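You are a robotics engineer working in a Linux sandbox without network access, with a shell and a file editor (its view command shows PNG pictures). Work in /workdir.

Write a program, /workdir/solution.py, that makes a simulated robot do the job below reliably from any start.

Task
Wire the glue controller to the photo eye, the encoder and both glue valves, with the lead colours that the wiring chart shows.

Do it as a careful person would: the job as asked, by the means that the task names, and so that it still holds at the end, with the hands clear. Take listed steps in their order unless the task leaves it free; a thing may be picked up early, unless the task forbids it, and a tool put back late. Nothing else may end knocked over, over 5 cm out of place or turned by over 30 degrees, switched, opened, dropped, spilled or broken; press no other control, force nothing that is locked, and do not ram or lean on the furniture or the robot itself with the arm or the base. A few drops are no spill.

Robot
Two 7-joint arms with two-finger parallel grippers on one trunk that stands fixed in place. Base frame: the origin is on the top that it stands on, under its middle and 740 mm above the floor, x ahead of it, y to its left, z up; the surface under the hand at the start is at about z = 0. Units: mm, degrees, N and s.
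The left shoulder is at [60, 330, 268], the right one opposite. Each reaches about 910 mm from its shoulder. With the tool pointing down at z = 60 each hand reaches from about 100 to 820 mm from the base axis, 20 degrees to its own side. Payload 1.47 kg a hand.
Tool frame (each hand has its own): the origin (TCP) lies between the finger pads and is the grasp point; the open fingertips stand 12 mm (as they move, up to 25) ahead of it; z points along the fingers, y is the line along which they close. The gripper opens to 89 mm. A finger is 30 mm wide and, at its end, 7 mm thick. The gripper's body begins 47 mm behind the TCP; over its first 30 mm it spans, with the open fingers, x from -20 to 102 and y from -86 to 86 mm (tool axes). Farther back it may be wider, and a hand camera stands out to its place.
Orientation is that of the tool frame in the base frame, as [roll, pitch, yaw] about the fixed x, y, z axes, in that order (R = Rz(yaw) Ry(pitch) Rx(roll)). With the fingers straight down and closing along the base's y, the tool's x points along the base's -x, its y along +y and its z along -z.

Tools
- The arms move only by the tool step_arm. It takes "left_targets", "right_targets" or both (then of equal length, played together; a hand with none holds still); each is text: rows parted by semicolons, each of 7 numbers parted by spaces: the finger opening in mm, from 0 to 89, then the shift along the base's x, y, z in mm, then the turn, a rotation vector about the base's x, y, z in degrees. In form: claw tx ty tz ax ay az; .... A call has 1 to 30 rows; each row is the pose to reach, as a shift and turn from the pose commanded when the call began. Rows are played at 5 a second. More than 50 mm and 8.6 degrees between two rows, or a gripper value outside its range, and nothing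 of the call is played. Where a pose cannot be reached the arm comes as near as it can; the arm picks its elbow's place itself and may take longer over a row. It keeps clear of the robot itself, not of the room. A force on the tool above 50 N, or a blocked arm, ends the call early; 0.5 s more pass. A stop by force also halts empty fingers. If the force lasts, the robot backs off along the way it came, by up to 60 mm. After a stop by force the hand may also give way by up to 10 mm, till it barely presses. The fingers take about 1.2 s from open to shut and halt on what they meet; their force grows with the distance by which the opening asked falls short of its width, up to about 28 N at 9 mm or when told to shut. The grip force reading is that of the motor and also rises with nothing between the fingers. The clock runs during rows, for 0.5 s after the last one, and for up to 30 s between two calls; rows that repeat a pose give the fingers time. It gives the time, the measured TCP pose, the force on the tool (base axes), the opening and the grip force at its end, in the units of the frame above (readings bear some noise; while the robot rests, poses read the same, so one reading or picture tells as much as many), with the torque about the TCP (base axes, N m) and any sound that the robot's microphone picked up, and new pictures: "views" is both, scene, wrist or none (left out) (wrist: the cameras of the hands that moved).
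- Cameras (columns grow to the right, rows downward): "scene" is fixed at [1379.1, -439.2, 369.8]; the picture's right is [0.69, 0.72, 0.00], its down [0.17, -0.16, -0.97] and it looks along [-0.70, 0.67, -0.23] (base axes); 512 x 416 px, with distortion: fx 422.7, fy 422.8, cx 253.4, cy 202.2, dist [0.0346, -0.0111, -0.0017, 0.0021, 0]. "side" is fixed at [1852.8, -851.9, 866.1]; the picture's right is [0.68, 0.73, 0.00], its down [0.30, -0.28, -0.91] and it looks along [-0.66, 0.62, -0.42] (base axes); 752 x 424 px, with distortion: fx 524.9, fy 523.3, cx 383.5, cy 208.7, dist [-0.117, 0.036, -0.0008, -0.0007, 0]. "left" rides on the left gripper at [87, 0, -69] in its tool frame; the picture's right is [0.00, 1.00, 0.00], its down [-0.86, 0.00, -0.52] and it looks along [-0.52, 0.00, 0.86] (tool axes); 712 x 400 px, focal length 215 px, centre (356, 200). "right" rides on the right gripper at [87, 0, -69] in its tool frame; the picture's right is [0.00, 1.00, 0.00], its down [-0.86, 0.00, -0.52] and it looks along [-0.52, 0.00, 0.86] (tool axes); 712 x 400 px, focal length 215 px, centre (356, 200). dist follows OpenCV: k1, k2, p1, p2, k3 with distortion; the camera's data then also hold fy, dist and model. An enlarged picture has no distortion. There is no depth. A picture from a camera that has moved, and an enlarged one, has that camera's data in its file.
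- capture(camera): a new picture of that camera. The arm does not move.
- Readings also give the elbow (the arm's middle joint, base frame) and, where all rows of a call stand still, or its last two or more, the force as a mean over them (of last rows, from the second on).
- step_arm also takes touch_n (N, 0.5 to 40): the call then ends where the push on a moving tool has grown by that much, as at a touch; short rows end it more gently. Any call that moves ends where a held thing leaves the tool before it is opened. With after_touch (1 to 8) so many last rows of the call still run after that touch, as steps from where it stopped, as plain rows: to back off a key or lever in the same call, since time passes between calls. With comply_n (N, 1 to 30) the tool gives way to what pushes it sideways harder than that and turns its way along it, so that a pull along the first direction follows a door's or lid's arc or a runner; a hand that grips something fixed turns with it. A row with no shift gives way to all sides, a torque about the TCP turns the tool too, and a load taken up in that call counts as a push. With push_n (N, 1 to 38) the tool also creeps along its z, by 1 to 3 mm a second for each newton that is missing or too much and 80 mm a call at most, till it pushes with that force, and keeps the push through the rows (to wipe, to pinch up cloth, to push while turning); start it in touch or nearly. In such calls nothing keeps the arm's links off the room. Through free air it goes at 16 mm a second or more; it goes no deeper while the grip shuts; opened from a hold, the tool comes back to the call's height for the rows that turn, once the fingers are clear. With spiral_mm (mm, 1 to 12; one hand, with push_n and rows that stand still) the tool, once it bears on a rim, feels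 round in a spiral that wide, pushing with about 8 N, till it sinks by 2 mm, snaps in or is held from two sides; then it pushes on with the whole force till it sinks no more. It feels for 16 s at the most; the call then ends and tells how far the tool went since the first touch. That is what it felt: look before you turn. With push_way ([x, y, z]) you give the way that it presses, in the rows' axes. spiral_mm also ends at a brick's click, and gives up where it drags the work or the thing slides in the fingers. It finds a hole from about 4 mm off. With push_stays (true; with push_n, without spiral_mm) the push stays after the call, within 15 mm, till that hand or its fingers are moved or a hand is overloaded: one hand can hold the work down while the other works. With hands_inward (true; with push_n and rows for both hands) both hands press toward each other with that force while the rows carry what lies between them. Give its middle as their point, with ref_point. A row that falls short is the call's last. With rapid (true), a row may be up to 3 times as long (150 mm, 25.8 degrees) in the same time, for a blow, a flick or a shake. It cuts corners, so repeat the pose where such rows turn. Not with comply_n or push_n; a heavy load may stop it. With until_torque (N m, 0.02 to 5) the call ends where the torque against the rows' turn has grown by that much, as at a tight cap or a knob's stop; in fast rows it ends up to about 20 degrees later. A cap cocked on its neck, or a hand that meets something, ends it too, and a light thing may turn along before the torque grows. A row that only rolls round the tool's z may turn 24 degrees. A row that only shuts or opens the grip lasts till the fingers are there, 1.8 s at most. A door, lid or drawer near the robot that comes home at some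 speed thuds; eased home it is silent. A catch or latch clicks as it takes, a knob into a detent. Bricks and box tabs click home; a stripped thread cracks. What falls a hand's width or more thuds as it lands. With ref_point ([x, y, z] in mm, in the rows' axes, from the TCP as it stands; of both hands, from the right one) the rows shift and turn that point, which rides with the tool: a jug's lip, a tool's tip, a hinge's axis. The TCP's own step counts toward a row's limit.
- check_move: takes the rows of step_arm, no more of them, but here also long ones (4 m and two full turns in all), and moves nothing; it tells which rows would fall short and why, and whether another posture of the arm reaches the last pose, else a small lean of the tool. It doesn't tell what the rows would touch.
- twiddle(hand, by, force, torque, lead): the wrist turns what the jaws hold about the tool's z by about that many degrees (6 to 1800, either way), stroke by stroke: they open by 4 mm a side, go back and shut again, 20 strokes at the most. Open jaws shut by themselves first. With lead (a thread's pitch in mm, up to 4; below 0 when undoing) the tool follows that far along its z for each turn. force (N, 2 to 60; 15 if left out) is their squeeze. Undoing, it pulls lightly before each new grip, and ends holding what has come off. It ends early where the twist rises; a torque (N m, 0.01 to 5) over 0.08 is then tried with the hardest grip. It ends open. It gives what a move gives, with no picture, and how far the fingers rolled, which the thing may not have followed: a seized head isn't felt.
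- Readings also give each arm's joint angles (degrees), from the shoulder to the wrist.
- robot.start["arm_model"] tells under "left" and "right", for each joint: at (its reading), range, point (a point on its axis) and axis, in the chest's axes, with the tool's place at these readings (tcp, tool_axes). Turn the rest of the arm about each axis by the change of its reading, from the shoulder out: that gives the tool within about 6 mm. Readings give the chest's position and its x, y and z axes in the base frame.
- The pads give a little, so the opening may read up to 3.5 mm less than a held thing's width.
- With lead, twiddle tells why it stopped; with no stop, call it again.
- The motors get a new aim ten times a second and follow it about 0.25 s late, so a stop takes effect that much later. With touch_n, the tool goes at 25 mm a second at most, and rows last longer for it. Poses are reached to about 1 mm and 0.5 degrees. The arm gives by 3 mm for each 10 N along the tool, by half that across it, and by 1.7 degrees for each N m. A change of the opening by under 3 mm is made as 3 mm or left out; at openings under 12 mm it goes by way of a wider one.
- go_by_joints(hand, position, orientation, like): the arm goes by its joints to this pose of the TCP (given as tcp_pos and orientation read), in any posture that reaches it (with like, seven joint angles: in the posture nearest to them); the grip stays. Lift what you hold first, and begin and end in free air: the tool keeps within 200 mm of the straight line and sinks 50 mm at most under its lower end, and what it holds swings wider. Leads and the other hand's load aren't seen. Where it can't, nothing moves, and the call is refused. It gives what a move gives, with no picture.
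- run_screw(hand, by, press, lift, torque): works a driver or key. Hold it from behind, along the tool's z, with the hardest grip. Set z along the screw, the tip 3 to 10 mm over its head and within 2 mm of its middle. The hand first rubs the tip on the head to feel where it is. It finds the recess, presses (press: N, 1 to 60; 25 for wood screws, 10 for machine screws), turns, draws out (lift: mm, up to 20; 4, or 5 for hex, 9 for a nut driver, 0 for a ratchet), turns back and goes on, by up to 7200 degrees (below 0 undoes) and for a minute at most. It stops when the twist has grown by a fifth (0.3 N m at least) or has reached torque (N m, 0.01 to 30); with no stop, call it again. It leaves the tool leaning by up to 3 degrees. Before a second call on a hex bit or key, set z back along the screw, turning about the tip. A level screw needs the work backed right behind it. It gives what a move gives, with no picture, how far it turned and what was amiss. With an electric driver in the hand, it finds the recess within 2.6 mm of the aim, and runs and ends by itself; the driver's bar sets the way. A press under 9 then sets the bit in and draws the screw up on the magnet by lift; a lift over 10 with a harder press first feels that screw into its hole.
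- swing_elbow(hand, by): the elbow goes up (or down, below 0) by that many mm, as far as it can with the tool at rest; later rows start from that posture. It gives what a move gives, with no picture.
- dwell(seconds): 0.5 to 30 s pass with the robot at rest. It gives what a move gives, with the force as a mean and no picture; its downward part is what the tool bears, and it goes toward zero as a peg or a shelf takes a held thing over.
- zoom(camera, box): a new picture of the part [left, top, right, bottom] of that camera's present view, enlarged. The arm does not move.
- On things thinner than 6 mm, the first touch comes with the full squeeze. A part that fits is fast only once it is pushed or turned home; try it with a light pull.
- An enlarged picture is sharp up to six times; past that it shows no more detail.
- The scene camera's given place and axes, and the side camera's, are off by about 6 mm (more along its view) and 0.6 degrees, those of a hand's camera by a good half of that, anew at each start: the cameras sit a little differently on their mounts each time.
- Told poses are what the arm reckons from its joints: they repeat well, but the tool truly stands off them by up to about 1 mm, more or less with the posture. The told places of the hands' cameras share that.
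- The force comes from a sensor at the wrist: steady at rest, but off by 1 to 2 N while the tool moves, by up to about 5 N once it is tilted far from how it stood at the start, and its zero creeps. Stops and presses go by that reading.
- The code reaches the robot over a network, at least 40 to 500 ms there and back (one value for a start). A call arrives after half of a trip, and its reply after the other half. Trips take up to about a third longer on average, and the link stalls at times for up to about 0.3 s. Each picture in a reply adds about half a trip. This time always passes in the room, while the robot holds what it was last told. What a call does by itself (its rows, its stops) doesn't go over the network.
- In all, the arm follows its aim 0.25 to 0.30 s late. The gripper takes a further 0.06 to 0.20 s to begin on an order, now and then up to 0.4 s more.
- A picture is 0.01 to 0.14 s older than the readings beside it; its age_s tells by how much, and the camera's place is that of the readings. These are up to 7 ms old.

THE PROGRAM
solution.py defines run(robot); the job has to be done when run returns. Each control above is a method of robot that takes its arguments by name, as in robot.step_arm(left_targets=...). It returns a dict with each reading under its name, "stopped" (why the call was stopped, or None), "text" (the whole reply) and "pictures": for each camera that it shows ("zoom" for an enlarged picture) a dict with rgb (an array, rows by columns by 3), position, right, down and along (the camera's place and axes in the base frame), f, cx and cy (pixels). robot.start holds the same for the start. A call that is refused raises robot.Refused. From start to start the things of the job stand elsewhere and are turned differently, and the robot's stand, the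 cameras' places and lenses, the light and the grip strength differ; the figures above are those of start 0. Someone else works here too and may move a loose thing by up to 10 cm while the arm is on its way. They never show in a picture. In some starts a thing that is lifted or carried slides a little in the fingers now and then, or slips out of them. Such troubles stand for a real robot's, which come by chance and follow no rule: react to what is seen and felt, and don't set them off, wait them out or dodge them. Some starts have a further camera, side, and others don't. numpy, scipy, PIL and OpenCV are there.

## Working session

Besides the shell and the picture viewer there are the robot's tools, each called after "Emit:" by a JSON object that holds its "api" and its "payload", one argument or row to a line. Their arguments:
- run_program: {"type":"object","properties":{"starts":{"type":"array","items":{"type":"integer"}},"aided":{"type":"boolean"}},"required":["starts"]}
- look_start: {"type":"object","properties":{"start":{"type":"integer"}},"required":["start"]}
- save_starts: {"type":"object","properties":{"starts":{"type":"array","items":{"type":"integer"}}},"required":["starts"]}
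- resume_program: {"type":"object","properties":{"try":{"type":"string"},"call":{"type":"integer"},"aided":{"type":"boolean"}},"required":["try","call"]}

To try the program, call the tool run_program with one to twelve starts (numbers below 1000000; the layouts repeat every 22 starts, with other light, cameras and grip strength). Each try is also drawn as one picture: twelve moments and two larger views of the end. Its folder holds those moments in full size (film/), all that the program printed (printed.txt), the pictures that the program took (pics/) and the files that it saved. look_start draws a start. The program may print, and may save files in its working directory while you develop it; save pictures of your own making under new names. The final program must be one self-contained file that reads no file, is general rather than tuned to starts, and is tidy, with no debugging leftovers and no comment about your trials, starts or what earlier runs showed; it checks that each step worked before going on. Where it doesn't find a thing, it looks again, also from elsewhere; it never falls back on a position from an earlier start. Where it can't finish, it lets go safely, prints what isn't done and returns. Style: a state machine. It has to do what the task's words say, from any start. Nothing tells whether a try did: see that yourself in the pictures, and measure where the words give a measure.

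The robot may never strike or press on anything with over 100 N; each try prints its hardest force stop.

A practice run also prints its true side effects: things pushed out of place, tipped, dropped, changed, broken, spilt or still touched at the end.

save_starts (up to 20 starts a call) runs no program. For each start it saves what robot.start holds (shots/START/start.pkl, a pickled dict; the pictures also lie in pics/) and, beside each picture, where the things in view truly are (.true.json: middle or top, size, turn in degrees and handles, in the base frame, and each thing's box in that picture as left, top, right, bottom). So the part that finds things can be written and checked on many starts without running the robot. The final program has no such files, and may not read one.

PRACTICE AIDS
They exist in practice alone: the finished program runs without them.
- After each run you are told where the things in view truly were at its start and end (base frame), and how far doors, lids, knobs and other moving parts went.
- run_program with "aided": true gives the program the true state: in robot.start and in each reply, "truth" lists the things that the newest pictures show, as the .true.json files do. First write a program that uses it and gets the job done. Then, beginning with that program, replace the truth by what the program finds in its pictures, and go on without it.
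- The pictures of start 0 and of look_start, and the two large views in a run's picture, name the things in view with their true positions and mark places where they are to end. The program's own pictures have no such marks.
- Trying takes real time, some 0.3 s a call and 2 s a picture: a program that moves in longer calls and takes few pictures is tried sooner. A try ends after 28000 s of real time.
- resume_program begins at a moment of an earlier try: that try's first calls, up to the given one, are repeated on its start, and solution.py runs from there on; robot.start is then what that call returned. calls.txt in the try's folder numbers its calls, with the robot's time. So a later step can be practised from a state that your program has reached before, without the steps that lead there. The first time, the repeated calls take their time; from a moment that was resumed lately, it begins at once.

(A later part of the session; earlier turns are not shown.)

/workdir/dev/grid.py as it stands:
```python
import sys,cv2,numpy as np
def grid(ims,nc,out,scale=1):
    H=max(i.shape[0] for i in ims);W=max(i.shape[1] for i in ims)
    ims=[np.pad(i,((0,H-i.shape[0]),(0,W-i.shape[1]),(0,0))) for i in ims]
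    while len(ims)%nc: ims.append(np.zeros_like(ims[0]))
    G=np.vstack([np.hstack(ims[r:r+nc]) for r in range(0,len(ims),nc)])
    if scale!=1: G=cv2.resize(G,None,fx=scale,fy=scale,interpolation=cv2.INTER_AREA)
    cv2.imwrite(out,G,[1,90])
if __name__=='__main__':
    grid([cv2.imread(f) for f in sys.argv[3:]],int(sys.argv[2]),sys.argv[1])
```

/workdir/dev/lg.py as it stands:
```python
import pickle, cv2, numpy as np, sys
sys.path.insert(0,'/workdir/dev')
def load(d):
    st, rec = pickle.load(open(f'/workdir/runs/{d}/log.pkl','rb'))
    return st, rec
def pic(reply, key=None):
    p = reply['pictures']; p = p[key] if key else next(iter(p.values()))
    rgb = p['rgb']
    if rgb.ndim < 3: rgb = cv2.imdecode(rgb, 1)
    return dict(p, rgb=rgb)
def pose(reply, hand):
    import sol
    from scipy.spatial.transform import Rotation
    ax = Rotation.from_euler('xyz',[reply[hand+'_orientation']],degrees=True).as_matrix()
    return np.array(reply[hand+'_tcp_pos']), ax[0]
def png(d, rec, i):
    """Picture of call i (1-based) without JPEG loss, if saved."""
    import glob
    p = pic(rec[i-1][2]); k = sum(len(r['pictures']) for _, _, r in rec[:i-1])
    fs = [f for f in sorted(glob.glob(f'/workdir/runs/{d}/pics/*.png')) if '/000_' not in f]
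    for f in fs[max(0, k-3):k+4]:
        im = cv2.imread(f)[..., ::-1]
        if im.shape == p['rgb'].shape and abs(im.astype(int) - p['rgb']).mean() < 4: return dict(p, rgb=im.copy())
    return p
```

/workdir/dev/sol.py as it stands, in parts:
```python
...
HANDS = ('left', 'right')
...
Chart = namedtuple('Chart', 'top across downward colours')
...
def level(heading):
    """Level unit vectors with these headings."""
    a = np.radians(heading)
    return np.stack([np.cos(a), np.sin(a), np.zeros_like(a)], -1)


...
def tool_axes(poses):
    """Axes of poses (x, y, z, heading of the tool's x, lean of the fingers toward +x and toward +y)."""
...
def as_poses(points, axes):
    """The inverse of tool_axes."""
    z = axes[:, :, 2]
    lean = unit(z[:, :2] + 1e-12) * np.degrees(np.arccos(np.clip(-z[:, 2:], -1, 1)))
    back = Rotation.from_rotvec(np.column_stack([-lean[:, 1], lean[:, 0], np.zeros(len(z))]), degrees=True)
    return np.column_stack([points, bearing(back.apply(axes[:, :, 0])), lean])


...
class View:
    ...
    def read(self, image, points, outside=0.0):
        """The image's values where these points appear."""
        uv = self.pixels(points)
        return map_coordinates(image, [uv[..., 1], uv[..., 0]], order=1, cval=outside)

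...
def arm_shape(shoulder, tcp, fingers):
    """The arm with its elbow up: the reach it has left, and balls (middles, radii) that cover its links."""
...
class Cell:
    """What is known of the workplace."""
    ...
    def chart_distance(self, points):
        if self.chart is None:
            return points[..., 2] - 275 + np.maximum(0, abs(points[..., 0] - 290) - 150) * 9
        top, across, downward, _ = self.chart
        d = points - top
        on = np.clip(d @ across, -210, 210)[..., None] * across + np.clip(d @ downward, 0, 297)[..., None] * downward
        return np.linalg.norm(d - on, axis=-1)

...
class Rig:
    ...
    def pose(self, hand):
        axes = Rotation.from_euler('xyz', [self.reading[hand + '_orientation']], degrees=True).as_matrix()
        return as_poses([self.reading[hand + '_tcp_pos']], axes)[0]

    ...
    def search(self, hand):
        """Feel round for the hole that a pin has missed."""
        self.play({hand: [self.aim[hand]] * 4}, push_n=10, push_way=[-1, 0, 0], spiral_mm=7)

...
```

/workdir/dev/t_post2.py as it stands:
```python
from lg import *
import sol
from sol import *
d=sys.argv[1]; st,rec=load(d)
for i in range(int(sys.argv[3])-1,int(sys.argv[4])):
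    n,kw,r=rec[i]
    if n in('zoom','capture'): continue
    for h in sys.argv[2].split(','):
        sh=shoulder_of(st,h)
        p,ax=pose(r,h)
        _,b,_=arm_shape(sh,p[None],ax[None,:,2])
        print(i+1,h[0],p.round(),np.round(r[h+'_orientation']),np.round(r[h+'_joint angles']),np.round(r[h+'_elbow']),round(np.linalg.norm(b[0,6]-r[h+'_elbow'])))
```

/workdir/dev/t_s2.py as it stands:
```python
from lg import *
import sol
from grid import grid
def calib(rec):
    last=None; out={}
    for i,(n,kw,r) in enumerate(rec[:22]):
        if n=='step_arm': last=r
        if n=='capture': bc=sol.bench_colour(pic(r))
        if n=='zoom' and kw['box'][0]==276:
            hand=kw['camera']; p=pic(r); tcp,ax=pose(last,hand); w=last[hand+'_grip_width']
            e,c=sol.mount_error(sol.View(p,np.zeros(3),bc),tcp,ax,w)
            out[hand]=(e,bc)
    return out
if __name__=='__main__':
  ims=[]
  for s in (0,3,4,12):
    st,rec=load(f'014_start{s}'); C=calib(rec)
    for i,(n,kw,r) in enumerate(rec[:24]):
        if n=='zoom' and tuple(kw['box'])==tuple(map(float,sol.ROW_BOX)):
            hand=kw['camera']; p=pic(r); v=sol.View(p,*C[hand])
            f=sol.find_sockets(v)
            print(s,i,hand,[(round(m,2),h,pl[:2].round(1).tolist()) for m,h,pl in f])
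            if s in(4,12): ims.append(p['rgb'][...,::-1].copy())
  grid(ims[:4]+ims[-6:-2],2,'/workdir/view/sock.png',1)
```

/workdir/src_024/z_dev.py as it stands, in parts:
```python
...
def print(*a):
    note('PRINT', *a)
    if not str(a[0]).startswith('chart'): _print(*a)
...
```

```bash
cd /workdir/dev; python3 t_post2.py 024_start53 left 188 204; grep -n "chart\|\[19[0-9]\]\|\[20[0-4]\]" ../runs/024_start53/notes.txt | cut -c1-220; cat t_tow.py | head -50; python3 - <<'EOF'
from lg import *
st,rec=load('024_start61')
for i in (131,132,133,215,216,217): print(i+1,[l for l in rec[i][2]['text'].split('\n') if 'leant' in l])
EOF
python3 t_post2.py 024_start61 right 205 219; grep chart ../runs/024_start61/notes.txt | head -1
```

```text
190 l [769.  49. 106.] [-164.   -8.  -90.] [ 13.  56.  15.  60. -15.  48. -61.] [322. 257. 390.] 27
192 l [778.  47.  73.] [-167.  -17.  -93.] [  8.  64.  22.  53.  -9.  48. -71.] [339. 272. 354.] 35
193 l [783.  39.  51.] [-167.  -17.  -93.] [  9.  68.  22.  48.  -9.  48. -71.] [343. 264. 330.] 31
194 l [782.  40.  47.] [-168.  -17.  -93.] [ 10.  69.  22.  48.  -9.  49. -71.] [344. 263. 327.] 30
195 l [786.  35.  31.] [-168.  -17.  -93.] [ 11.  74.  21.  42.  -9.  50. -71.] [346. 255. 305.] 24
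196 l [787.  35.  31.] [-168.  -17.  -92.] [ 11.  74.  21.  42.  -9.  50. -71.] [346. 255. 304.] 24
197 l [787.  35.  30.] [-168.  -17.  -92.] [ 11.  74.  21.  41.  -9.  50. -71.] [346. 255. 303.] 25
198 l [770.  58. 103.] [-168.  -17.  -92.] [  6.  59.  23.  58.  -8.  49. -71.] [332. 282. 379.] 39
199 l [770.  58. 105.] [-167.  -16.  -93.] [  6.  58.  23.  58.  -8.  49. -71.] [331. 282. 381.] 39
200 l [713. 104.  45.] [180. -17. -90.] [ -1.  56.  25.  70.  -5.  53. -75.] [331. 313. 391.] 52
201 l [714. 100.  31.] [180. -17. -90.] [ -0.  58.  24.  69.  -5.  52. -75.] [334. 310. 383.] 52
202 l [713.  99.  31.] [180. -17. -90.] [ -0.  58.  24.  69.  -5.  52. -75.] [334. 310. 384.] 53
203 l [713. 123. 106.] [180. -17. -90.] [ -4.  50.  26.  70.  -4.  59. -76.] [317. 323. 419.] 50
204 l [637. 450. 250.] [180. -22.   0.] [-18.   8.   5. 111.   7.  40. -18.] [150. 354. 551.] 3
3:[11] chart [266. 126. 265.] 101.0
4:[11] PRINT chart: GLUE 1 - red - VALVE A
5:[11] PRINT chart: TRIGGER - yellow - PHOTO EYE
6:[11] PRINT chart: GLUE 2 - blue - VALVE B
7:[11] PRINT chart: SPEED - green - ENCODER
77:[191] pick left blue [791.3  35.4   7. ] 91 GLUE 2 nan (-17, -12, False, 14.0) 5.8
78:[196]   down False -2.0 [-0.3  1.3  3.3]
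79:[197]   closed [0.1 1.1 2.9] 14.0 [ 0.3  0.8 -0.8] 
80:[203]   laid [713.  99.  31. -90.   0. -17.]
"""t_tow.py RUN:call:colour:index ... : trace of the cord from a plug, with the tow's grip and goal."""
from lg import *
import sol,re,time
from t_s2 import calib
from t_lay import top
def restore(d,i):
    st,rec=load(d); C=calib(rec)
    class R:
        start=dict(st,pictures={k:dict(p,rgb=cv2.imdecode(p['rgb'],1)) for k,p in st['pictures'].items()}); Refused=ValueError
    j=sol.Job(R); c=j.cell; T=open(f'/workdir/runs/{d}/notes.txt').read()
    c.sockets={k:np.array(v+[45.]) for k,v in eval(re.search(r"\{'GLUE 1.*\}",T)[0]).items()}
    m=re.search(r'chart \[ *([-\d.]+) +([-\d.]+) +([-\d.]+)\] ([-\d.]+)',T); f=sol.level(np.array(float(m[4])-90))
    c.chart=sol.Chart(np.array([float(m[k]) for k in (1,2,3)]),np.cross(sol.UP,f),f*.5-sol.UP*.866,None)
    for names,col in zip(sol.ROWS,('red','yellow','blue','green')): j.colour_of.update(dict.fromkeys(names,col))
    j.views=[sol.View(png(d,rec,k+1),*C[rec[k][1]['camera']]) for k in (i-2,i-1)]
    c.bench=sol.bench_extent(j.views,c.face-90)
    line=re.search(r'\[%d\] loose.*'%i,T)[0]
    j.loose=[sol.Plug({'r':'red','y':'yellow','g':'green','b':'blue'}[a],np.array([float(x),float(y),7]),float(h),1.7) for a,x,y,h in re.findall(r'(\w)\(([-\d]+),([-\d]+),([-\d]+)\|',line)]
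    s=None
    for l in T.split('\n'):
        m=re.match(r'\[(\d+)\] pick .* -?\d+ ([A-Z]+(?: [A-Z12]+)?) (nan|-?\d+\.0) ',l)
        if m: s=m[2]
        m=re.match(r'\[(\d+)\]   (pushed True|press True)',l)
        if m and int(m[1])<i: c.filled.add(s)
    return j
if __name__=='__main__':
  ims=[]
  for a in sys.argv[1:]:
    d,i,col,k=a.split(':'); j=restore(d,int(i)); j.colour=col
    plug=[p for p in j.loose if p.colour==col][int(k)] if k!='-' else None
    im,px=top(j); got={}
    orig=sol.along_cord
    def spy(s,e): got['s']=s; got['l']=orig(s,e); return got['l']
    sol.along_cord=spy; t=time.time(); tow=j.plan_tow(plug); sol.along_cord=orig
    print(a,j.cell.filled,len(got['s']),round(time.time()-t,1), tow and (j.task.hand,j.task.plug.at,j.task.grip[0],tow.args))
    for s,l in zip(got['s'],got['l']): cv2.circle(im,px(s),1,tuple(int(v) for v in cv2.applyColorMap(np.uint8([[min(255,l/3)]]),cv2.COLORMAP_JET)[0,0]),-1)
    if tow:
        cv2.circle(im,px(j.task.plug.at),8,(255,0,255),2)
        j.hover=lambda *a: j.view_of(j.task.plug.at); j.take=lambda:None; P=[]; j.put_down=P.append
        try: tow(); cv2.arrowedLine(im,px(j.task.plug.at),px(P[0]),(255,0,255),2)
        except sol.Trouble as e: print(e)
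    ims.append(im)
  from grid import grid
  grid(ims,2,'/workdir/view/show.png',0.62)
132 ['the left upper arm leant on something, up to 5 N']
133 ['the left upper arm leant on something, up to 23 N']
134 ['the left upper arm leant on something, up to 23 N']
216 ['the right upper arm leant on something, up to 6 N']
217 ['the right upper arm leant on something, up to 13 N']
218 ['the right upper arm leant on something, up to 56 N']
206 r [456. -99. 330.] [-180.  -22.    0.] [ 93. -29. -47. 123. -40.  66.  61.] [ 104. -436.  543.] 115
209 r [746. -18. 105.] [-164.    4.  -80.] [ 47.  62. -44.  59.  45.  56.  86.] [ 276. -153.  370.] 76
211 r [757. -37. 107.] [-167.   10.  -78.] [ 39.  64. -39.  52.  48.  63.  83.] [ 300. -181.  362.] 57
212 r [759. -42. 105.] [-168.   10.  -79.] [ 38.  64. -39.  50.  47.  64.  83.] [ 304. -185.  358.] 54
213 r [758. -38. 107.] [-168.   10.  -79.] [ 38.  64. -39.  51.  48.  63.  84.] [ 302. -183.  360.] 55
215 r [765. -30.  74.] [-168.   10.  -79.] [ 36.  69. -38.  46.  48.  62.  85.] [ 312. -186.  334.] 46
216 r [769. -24.  50.] [-168.   10.  -79.] [ 34.  74. -36.  41.  48.  61.  86.] [ 319. -190.  311.] 38
217 r [768. -27.  47.] [-168.   10.  -79.] [ 34.  74. -36.  40.  47.  62.  86.] [ 320. -192.  309.] 36
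218 r [771. -20.  61.] [-167.   10.  -78.] [ 34.  73. -36.  39.  47.  62.  87.] [ 321. -193.  311.] 34
219 r [760. -33. 117.] [-167.   10.  -78.] [ 37.  64. -37.  49.  46.  64.  84.] [ 304. -187.  361.] 49
[11] chart [262.  -2. 265.] 90.0
```

```bash
cd /workdir/dev; cat > t_arm.py <<'EOF'
from lg import *
import glob, os, re
import sol
from sol import *
def fk(st,h,q):
    m=st['arm_model'][h]; P=np.array(m['point']); A=np.array(m['axis']); tcp=np.array(m['tcp'])
    for k in range(7):
        R=Rotation.from_rotvec(A[k]*(q[k]-m['at'][k]),degrees=True)
        P[k+1:]=P[k]+R.apply(P[k+1:]-P[k]) if k<6 else P[k+1:]
        if k<6: A[k+1:]=R.apply(A[k+1:])
        tcp=P[k]+R.apply(tcp-P[k])
    return P+st['chest position'],A,tcp+st['chest position']
def cell_of(d,st):
    T=open(f'/workdir/runs/{d}/notes.txt').read()
    c=Cell(st)
    m=re.search(r'chart \[ *([-\d.]+) +([-\d.]+) +([-\d.]+)\] ([-\d.]+)',T); f=sol.level(np.array(float(m[4])-90))
    c.chart=sol.Chart(np.array([float(m[k]) for k in (1,2,3)]),np.cross(sol.UP,f),f*.5-sol.UP*.866,None)
    return c
if __name__=='__main__':
  rows=[]
  for d in sorted(glob.glob('/workdir/runs/02[34]_start*'))+sorted(glob.glob('/workdir/runs/01[58]_start*')):
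    d=os.path.basename(d)
    try: st,rec=load(d); c=cell_of(d,st)
    except Exception as e: continue
    if c.chart.top[2]<100: continue
    for h in HANDS:
        best=None
        for i,(n,kw,r) in enumerate(rec):
            if i<12 or n!='step_arm' or h+'_targets' not in kw: continue
            P,A,t=fk(st,h,r[h+'_joint angles'])
            tube=np.linspace(P[1],P[2],30); rest=np.linspace(P[2],P[3],5)
            dt=c.chart_distance(tube).min(); de=c.chart_distance(P[3]); 
            p=as_poses(*[v[None] for v in pose(r,h)])[0]
            mg=(c.chart_distance(arm_shape(c.shoulder[h],p[None,:3],tool_axes(p)[:,:,2])[1])-arm_shape(c.shoulder[h],p[None,:3],tool_axes(p)[:,:,2])[2]).min()
            ln=[l for l in r['text'].split('\n') if 'leant' in l and h in l]
            row=(round(dt,1),round(de,1),round(mg,1),d,h,i+1,np.round(r[h+'_joint angles'][:4]).tolist(),ln[0][-5:] if ln else '')
            if ln: rows.append(row)
            if best is None or dt<best[0]: best=row
        rows.append(best)
  for r in sorted(set(map(lambda r:tuple(map(str,r)),rows)),key=lambda r:float(r[0]))[:45]: print(*r)
EOF
python3 t_arm.py
```

```text
51.9 108.2 10.8 024_start53 left 197 [11.0, 74.0, 21.0, 41.0] 
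53.4 117.5 4.8 015_start1 left 233 [9.0, 74.0, 6.0, 22.0] 
58.2 94.0 9.9 024_start29 right 207 [27.0, 74.0, 3.0, 35.0] 
59.8 124.5 11.1 024_start45 left 248 [4.0, 72.0, 14.0, 42.0] 
60.5 116.5 14.2 018_start40 left 206 [10.0, 72.0, 12.0, 45.0] 
60.8 109.8 17.4 023_start34 left 152 [16.0, 72.0, 17.0, 42.0] 
61.8 105.7 17.5 018_start31 left 177 [16.0, 71.0, 14.0, 45.0] 
62.9 118.7 13.2 018_start41 left 242 [12.0, 71.0, 10.0, 47.0] 
63.3 98.8 17.7 024_start49 left 197 [19.0, 71.0, 10.0, 44.0] 
63.5 127.4 26.6 023_start38 left 145 [7.0, 73.0, -18.0, 39.0] 
63.9 120.0 16.6 015_start12 left 199 [12.0, 70.0, 13.0, 49.0] 
64.0 112.4 23.8 018_start24 left 370 [25.0, 71.0, -18.0, 44.0] 
65.1 115.3 16.7 023_start37 right 67 [24.0, 72.0, -2.0, 39.0] 
66.3 121.9 13.5 015_start15 right 230 [19.0, 73.0, 6.0, 38.0] 
67.2 101.3 19.9 023_start46 left 57 [22.0, 71.0, 16.0, 41.0] 
67.3 131.8 20.2 023_start23 left 175 [2.0, 69.0, 17.0, 48.0] 
69.7 73.0 29.1 024_start61 right 217 [34.0, 74.0, -36.0, 40.0]  13 N
70.0 105.2 25.3 023_start42 right 163 [26.0, 71.0, -6.0, 42.0] 
70.6 126.4 27.1 015_start16 left 152 [5.0, 72.0, -10.0, 38.0] 
70.9 74.6 29.3 024_start61 right 218 [34.0, 73.0, -36.0, 39.0]  56 N
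71.0 73.3 30.6 024_start61 right 216 [34.0, 74.0, -36.0, 41.0] o 6 N
71.5 120.7 30.1 018_start27 left 166 [12.0, 68.0, 23.0, 50.0] 
71.8 96.0 24.5 024_start51 right 42 [28.0, 70.0, -5.0, 43.0] 
71.8 107.3 25.9 015_start20 right 211 [26.0, 71.0, -5.0, 42.0] 
72.0 102.9 58.4 024_start61 left 133 [-158.0, -75.0, 135.0, 40.0]  23 N
76.9 105.1 62.7 024_start61 left 132 [-157.0, -74.0, 135.0, 41.0] o 5 N
79.8 112.4 30.7 018_start52 left 157 [18.0, 68.0, 6.0, 45.0] 
80.2 108.8 31.6 015_start7 right 218 [24.0, 68.0, 1.0, 46.0] 
84.0 90.7 29.7 024_start58 left 155 [31.0, 69.0, 11.0, 22.0] 
87.1 115.4 31.0 015_start13 left 235 [12.0, 74.0, 10.0, 42.0] 
87.1 113.2 71.3 024_start61 left 134 [-158.0, -71.0, 133.0, 40.0]  23 N
87.6 99.3 27.0 018_start33 left 87 [30.0, 68.0, 17.0, 46.0] 
88.2 86.4 16.2 023_start29 left 55 [28.0, 71.0, 9.0, 44.0] 
89.2 95.5 22.4 024_start29 left 188 [20.0, 77.0, 6.0, 37.0] 
89.6 100.3 32.5 024_start28 right 205 [27.0, 67.0, 3.0, 46.0] 
90.1 91.3 26.4 018_start39 right 166 [23.0, 69.0, 2.0, 47.0] 
90.3 148.6 51.2 024_start53 left 198 [6.0, 59.0, 23.0, 58.0] o 5 N
92.1 96.5 31.4 015_start6 right 80 [30.0, 66.0, 10.0, 48.0] 
93.5 97.1 20.5 024_start51 left 176 [19.0, 77.0, 9.0, 37.0] 
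94.9 85.2 20.2 015_start6 left 216 [20.0, 71.0, 11.0, 41.0] 
95.9 121.2 39.0 023_start35 left 168 [8.0, 75.0, 10.0, 39.0] 
96.6 114.9 40.1 018_start36 left 193 [17.0, 75.0, 8.0, 37.0] 
97.4 115.3 31.5 024_start54 left 171 [21.0, 74.0, 12.0, 38.0] 
99.0 124.1 49.2 023_start29 right 69 [26.0, 61.0, 3.0, 70.0] 
99.8 107.4 43.0 023_start28 right 208 [24.0, 64.0, 9.0, 52.0] 
```

```bash
cd /workdir/dev; cat t_pin.py; ls; python3 - <<'EOF'
from lg import *
import glob,os,collections,re
C=collections.Counter()
for d in sorted(glob.glob('/workdir/runs/02[34]_start*')):
    st,rec=load(os.path.basename(d))
    for n,kw,r in rec:
        for l in r['text'].split('\n'):
            if not re.match(r'(t|left_\w+.*|right_\w+.*|chest \w+|left joints.*|right joints.*):',l): C[re.sub(r'-?\d+(\.\d+)?','#',l)[:150]]+=1
for k,v in C.most_common(50): print(v,k)
EOF
```

```text
from lg import *
import sol,re,glob,os
from sol import *
from t_s2 import calib
from grid import grid
ims=[];n=0;snaps=Counter();vals=[]
for d in sorted(glob.glob('/workdir/runs/02[34]_start*')):
    d=os.path.basename(d); st,rec=load(d); C=calib(rec)
    for nm,kw,r in rec:
        for l in r['text'].split('\n'):
            if 'heard' in l: snaps[l,kw.get('push_n'),kw.get('touch_n')]+=1
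    for l in open(f'/workdir/runs/{d}/notes.txt'):
        m=re.match(r'\[(\d+)\] pick (\w+) (\w+) \[.*\] (-?\d+) .* \((.*)\) [\d.]+$',l)
        if m:
            hand,c=m[2],m[3]; g=eval(m[5]); held=[x for x in GRIPS if x[:4]==g][0]
        m=re.match(r'\[(\d+)\]   in hand \[(.*)\]',l)
        if m:
            i=int(m[1]); p=pic(rec[i-1][2]); v=View(p,*C[hand])
            j=i-1
            while hand+'_tcp_pos' not in rec[j][2]: j-=1
            tcp,ax=pose(rec[j][2],hand)
            def hp(held):
                own=grip_pose(held,np.zeros(3),0); turn=ax@tool_axes(own)[0].T
                return tcp-turn@own[:3],turn[:,0]
            s=shift_in_hand(v,c,*hp(held))
            if s is None: continue
            held=slipped(held,*s); at,ahead=hp(held)
            if at[0]<605: continue
            n+=1
            pts=at+np.arange(24,46,0.5)[:,None]*ahead+PIN_R*UP
            side=unit(np.cross(v.eye-at,ahead)); R=np.array([v.read(v.tint[c],pts+o*side) for o in (-2,-1,0,1,2)]); r=R.min(0); k=(r>0.6).sum(); vals.append(k)
            sat=v.chroma/(v.value+1e-3); own=np.median(v.read(sat,at+span(8,1)[:,None]*ahead+7*UP))
            S=np.array([v.read(sat*(v.hue[c]>0.5),pts+o*side) for o in (-2,0,2)]).min(0)/own; top=np.sort(S)[-5]
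            if top>0.6: print(d,i,c,round(own,2),round(top,2))
            if k>0:
                im=p['rgb'][...,::-1].copy()
                for q in v.pixels(pts[[0,-1]]): cv2.circle(im,tuple(int(x) for x in q),4,(255,0,255),-1)
                cv2.putText(im,f"{d[1:3]}.{d[9:]}:{i} {k} {np.flatnonzero(r>.6)[0]}",(5,35),0,1.2,(255,0,255),3); ims.append(im)
print(n,len(ims),snaps,np.bincount(vals))
if ims: grid(ims[:18],6,'/workdir/view/show.png',0.4)
base.py
build.sh
calls.py
chartm.py
charto.py
ed.py
exp_push.sh
geo.py
grid.py
kin.py
lg.py
mont.py
reach.py
rect.py
replay.py
show.py
sol.py
survey_sol.py
t_arm.py
t_box.py
t_cal.py
t_cal2.py
t_clut.py
t_col.py
t_cord.py
t_cost.py
t_cover.py
t_cross.py
t_dbg.py
t_hand.py
t_lay.py
t_multi.py
t_off.py
t_pin.py
t_plan.py
t_plugs.py
t_post.py
t_post2.py
t_s2.py
t_score.py
t_serve.py
t_show.py
t_sock.py
t_touch.py
t_tow.py
truth.py
867 # times; it has an f, cx and cy of its own
616 taken
200 stopped in row # (left hand): the force on the tool changed by as much as was asked; the commanded pose now lies on the row's line, as far along as th
189 heard: snap
98 hardest press of base, trunk or arm so far: # N
98 stops so far: #
56 stopped in row # (right hand): the force on the tool changed by as much as was asked; the commanded pose now lies on the row's line, as far along as t
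10 the left tool went since the first touch: [#, #, #]
10 stopped in row # (left hand): it sank and bears again, or is held from two sides; the commanded pose is now the measured one
5 right hand out of reach, approached as far as the arm can: row # (row #: joint # at its end (# is at the shoulder); short by # mm and # degrees)
4 the left upper arm leant on something, up to # N
3 stopped in row # (left hand): the held thing left the tool; the commanded pose is now the measured one
3 the right upper arm leant on something, up to # N
1 stopped in row # (right hand): the held thing left the tool; the commanded pose is now the measured one
1 stopped in row # (right hand): the arm was blocked (upper arm on something outside); the commanded pose is now the measured one
```

```bash
cd /workdir; grep -h "on boot\|press " runs/02[34]_start*/notes.txt | cut -c1-110 | head -24; sed -n 188,196p runs/024_start53/calls.txt | cut -c1-160
cat > solution.py <<'EOF'
import numpy as np
def run(robot):
    def show(tag, r):
        for h in ('left',):
            print(tag, r['t'], r[h+'_tcp_pos'], r[h+'_orientation'], r[h+'_joint angles'], r[h+'_elbow'], r.get('stopped'), [l for l in r['text'].split('\n') if ':' not in l or 'elbow' in l and '_elbow' not in l])
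    show('start', robot.start)
    r = robot.swing_elbow(hand='left', by=60); show('swing', r)
    r = robot.swing_elbow(hand='left', by=60); show('swing', r)
    r = robot.step_arm(left_targets='26 5 -8 -22 0 0 0'); show('down', r)
    r = robot.step_arm(left_targets='; '.join(f'26 {k*.7} {-k} {-k*3.6} 0 0 0' for k in range(1,5)), touch_n=6); show('down', r)
    r = robot.step_arm(left_targets='26 -8 12 37 0 0 0; 26 -16 24 74 0 0 0'); show('up', r)
EOF
```

```text
[120]   on boot 6.4 [ 0.  -0.1 -0.2]
[121]   press True [35.6 -1.1 -1.6] 7.7 [-24.4  -0.6   1.2  -0.1   6.2   0.2]
[218]   on boot 5.9 [ 0.5 -0.4  0.7]
[219]   press True [37.3 -0.2 -1.5] 7.7 [-21.    0.6   2.7   0.9   7.5  -0.7]
[114]   on boot 6.1 [ 0.5  0.6 -0.1]
[115]   press True [34.4  0.3  0.4] 7.6 [-19.7   0.3   2.8   0.    6.6   0.1]
[167]   on boot 6.5 [-0.6  0.5 -0.3]
[168]   press True [33.8  1.  -0.2] 7.6 [-21.9  -0.6   2.7  -1.5   7.2   1.3]
[202]   on boot 6.1 [ 0.7  0.4 -0.1]
[203]   press True [36.5  2.  -1.2] 8.0 [-22.2  -1.    3.6  -1.1   7.5   1.2]
[42]   on boot 5.9 [ 0.4  0.5 -0.2]
[43]   press True [36.7  0.3 -1.3] 7.6 [-23.9  -0.5   2.5   0.1   7.8   0.3]
[41]   on boot 5.6 [-0.1 -0.3 -0.3]
[42]   press True [34.  -0.2  0.3] 7.6 [-19.8   0.5   3.2   0.8   7.7  -0.7]
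[153]   on boot 5.4 [-0.2 -0.1 -0.2]
[154]   press True [30.5 -0.8  0.7] 7.5 [-22.7  -0.5   2.3   1.1   6.5  -0.8]
[37]   on boot 5.5 [ 0.5 -0.4 -0.4]
[38]   press True [35.2 -1.7 -0.3] 7.4 [-18.6   0.3   3.4   0.8   7.9  -0.6]
[184]   on boot 6.2 [-1.3 -0.4  0. ]
[185]   press True [35.8  1.2 -0.1] 7.4 [-22.4  -1.7   3.5  -1.2   7.3   0.9]
[55]   on boot 5.9 [ 1.2 -0.4 -1.1]
[56]   press True [33.9  0.2 -0.3] 7.6 [-22.1  -0.1   1.7  -0.8   6.9   0.8]
[104]   on boot 5.9 [ 0.1 -0.3 -0.1]
[105]   press True [32.2  0.4  1.1] 7.6 [-21.7   0.4   3.1  -0.1   6.8  -0.1]
188 339.0 s capture
189 339.1 s capture
190 343.3 s step_arm
191 343.3 s zoom
192 344.6 s step_arm
193 345.4 s step_arm
194 346.2 s step_arm
195 347.7 s step_arm
196 348.5 s step_arm
```

Emit:
{"api": "resume_program", "payload": {
  "try": "024_start53",
  "call": 192
}}

```text
start 53: the program ran to its end; ended at 352 s after 5 calls; force stops 0; side effects: none; picture: runs/025_start53/film.png
truly, at the start (base frame, mm): yellow lead middle [656.0, -87.0, 3.0]; yellow plug middle [634.0, 102.0, 7.0], turned -158.0 degrees; yellow plug middle [687.0, 84.0, 7.0], turned -20.0 degrees; green lead middle [769.0, 462.0, 3.0]; green plug middle [657.0, 316.0, 7.0], turned 159.0 degrees; green plug middle [705.0, 286.0, 7.0], turned 157.0 degrees; red lead middle [742.0, 484.0, 4.0]; red plug middle [763.0, 299.0, 7.0], turned 36.0 degrees; red plug middle [818.0, 316.0, 7.0], turned -168.0 degrees; blue lead middle [770.0, -137.0, 3.0]; blue plug middle [738.0, 46.0, 7.0], turned -1.0 degrees; blue plug middle [794.0, 48.0, 7.0], turned -51.0 degrees; wiring chart middle [314.0, 140.0, 133.0], turned 101.0 degrees
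truly, at the end (base frame, mm): yellow lead middle [655.0, -34.0, 17.0]; yellow plug middle [569.0, 173.0, 45.0], turned -88.0 degrees; yellow plug middle [569.0, -145.0, 45.0], turned 90.0 degrees; green lead middle [696.0, 377.0, 16.0]; green plug middle [569.0, 281.0, 45.0], turned 92.0 degrees; green plug middle [569.0, 545.0, 45.0], turned 100.0 degrees; red lead middle [721.0, 310.0, 18.0]; red plug middle [569.0, 415.0, 45.0], turned 91.0 degrees; red plug middle [569.0, 119.0, 45.0], turned -90.0 degrees; blue lead middle [741.0, -125.0, 9.0]; blue plug middle [569.0, -15.0, 45.0], turned 88.0 degrees; blue plug middle [794.0, 48.0, 7.0], turned -63.0 degrees
start 344.6 [778.0, 46.7, 73.4] [-167.0, -16.9, -92.7] [7.7, 63.8, 22.2, 53.4, -8.9, 47.8, -70.7] [339.1, 272.0, 354.0] None []
swing 345.7 [778.0, 47.0, 73.2] [-167.0, -16.9, -92.6] [13.1, 62.3, 11.2, 53.7, 3.7, 47.5, -75.9] [334.1, 256.1, 358.9] None []
swing 346.6 [777.9, 47.0, 72.9] [-167.0, -16.8, -92.6] [13.1, 62.3, 11.3, 53.7, 3.6, 47.4, -75.9] [333.9, 256.1, 357.9] None []
down 348.3 [783.1, 38.5, 52.3] [-167.1, -17.1, -92.7] [14.1, 67.2, 11.3, 48.1, 3.4, 48.0, -75.7] [339.0, 249.8, 333.8] None []
down 350.5 [785.9, 35.9, 36.7] [-167.1, -17.1, -92.6] [14.6, 70.4, 11.2, 44.9, 3.2, 48.1, -75.7] [341.1, 245.8, 317.9] None []
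up 351.6 [769.2, 59.3, 110.3] [-167.0, -17.1, -92.7] [11.0, 55.5, 12.3, 60.0, 3.8, 48.2, -76.3] [323.0, 267.0, 392.0] None []
```

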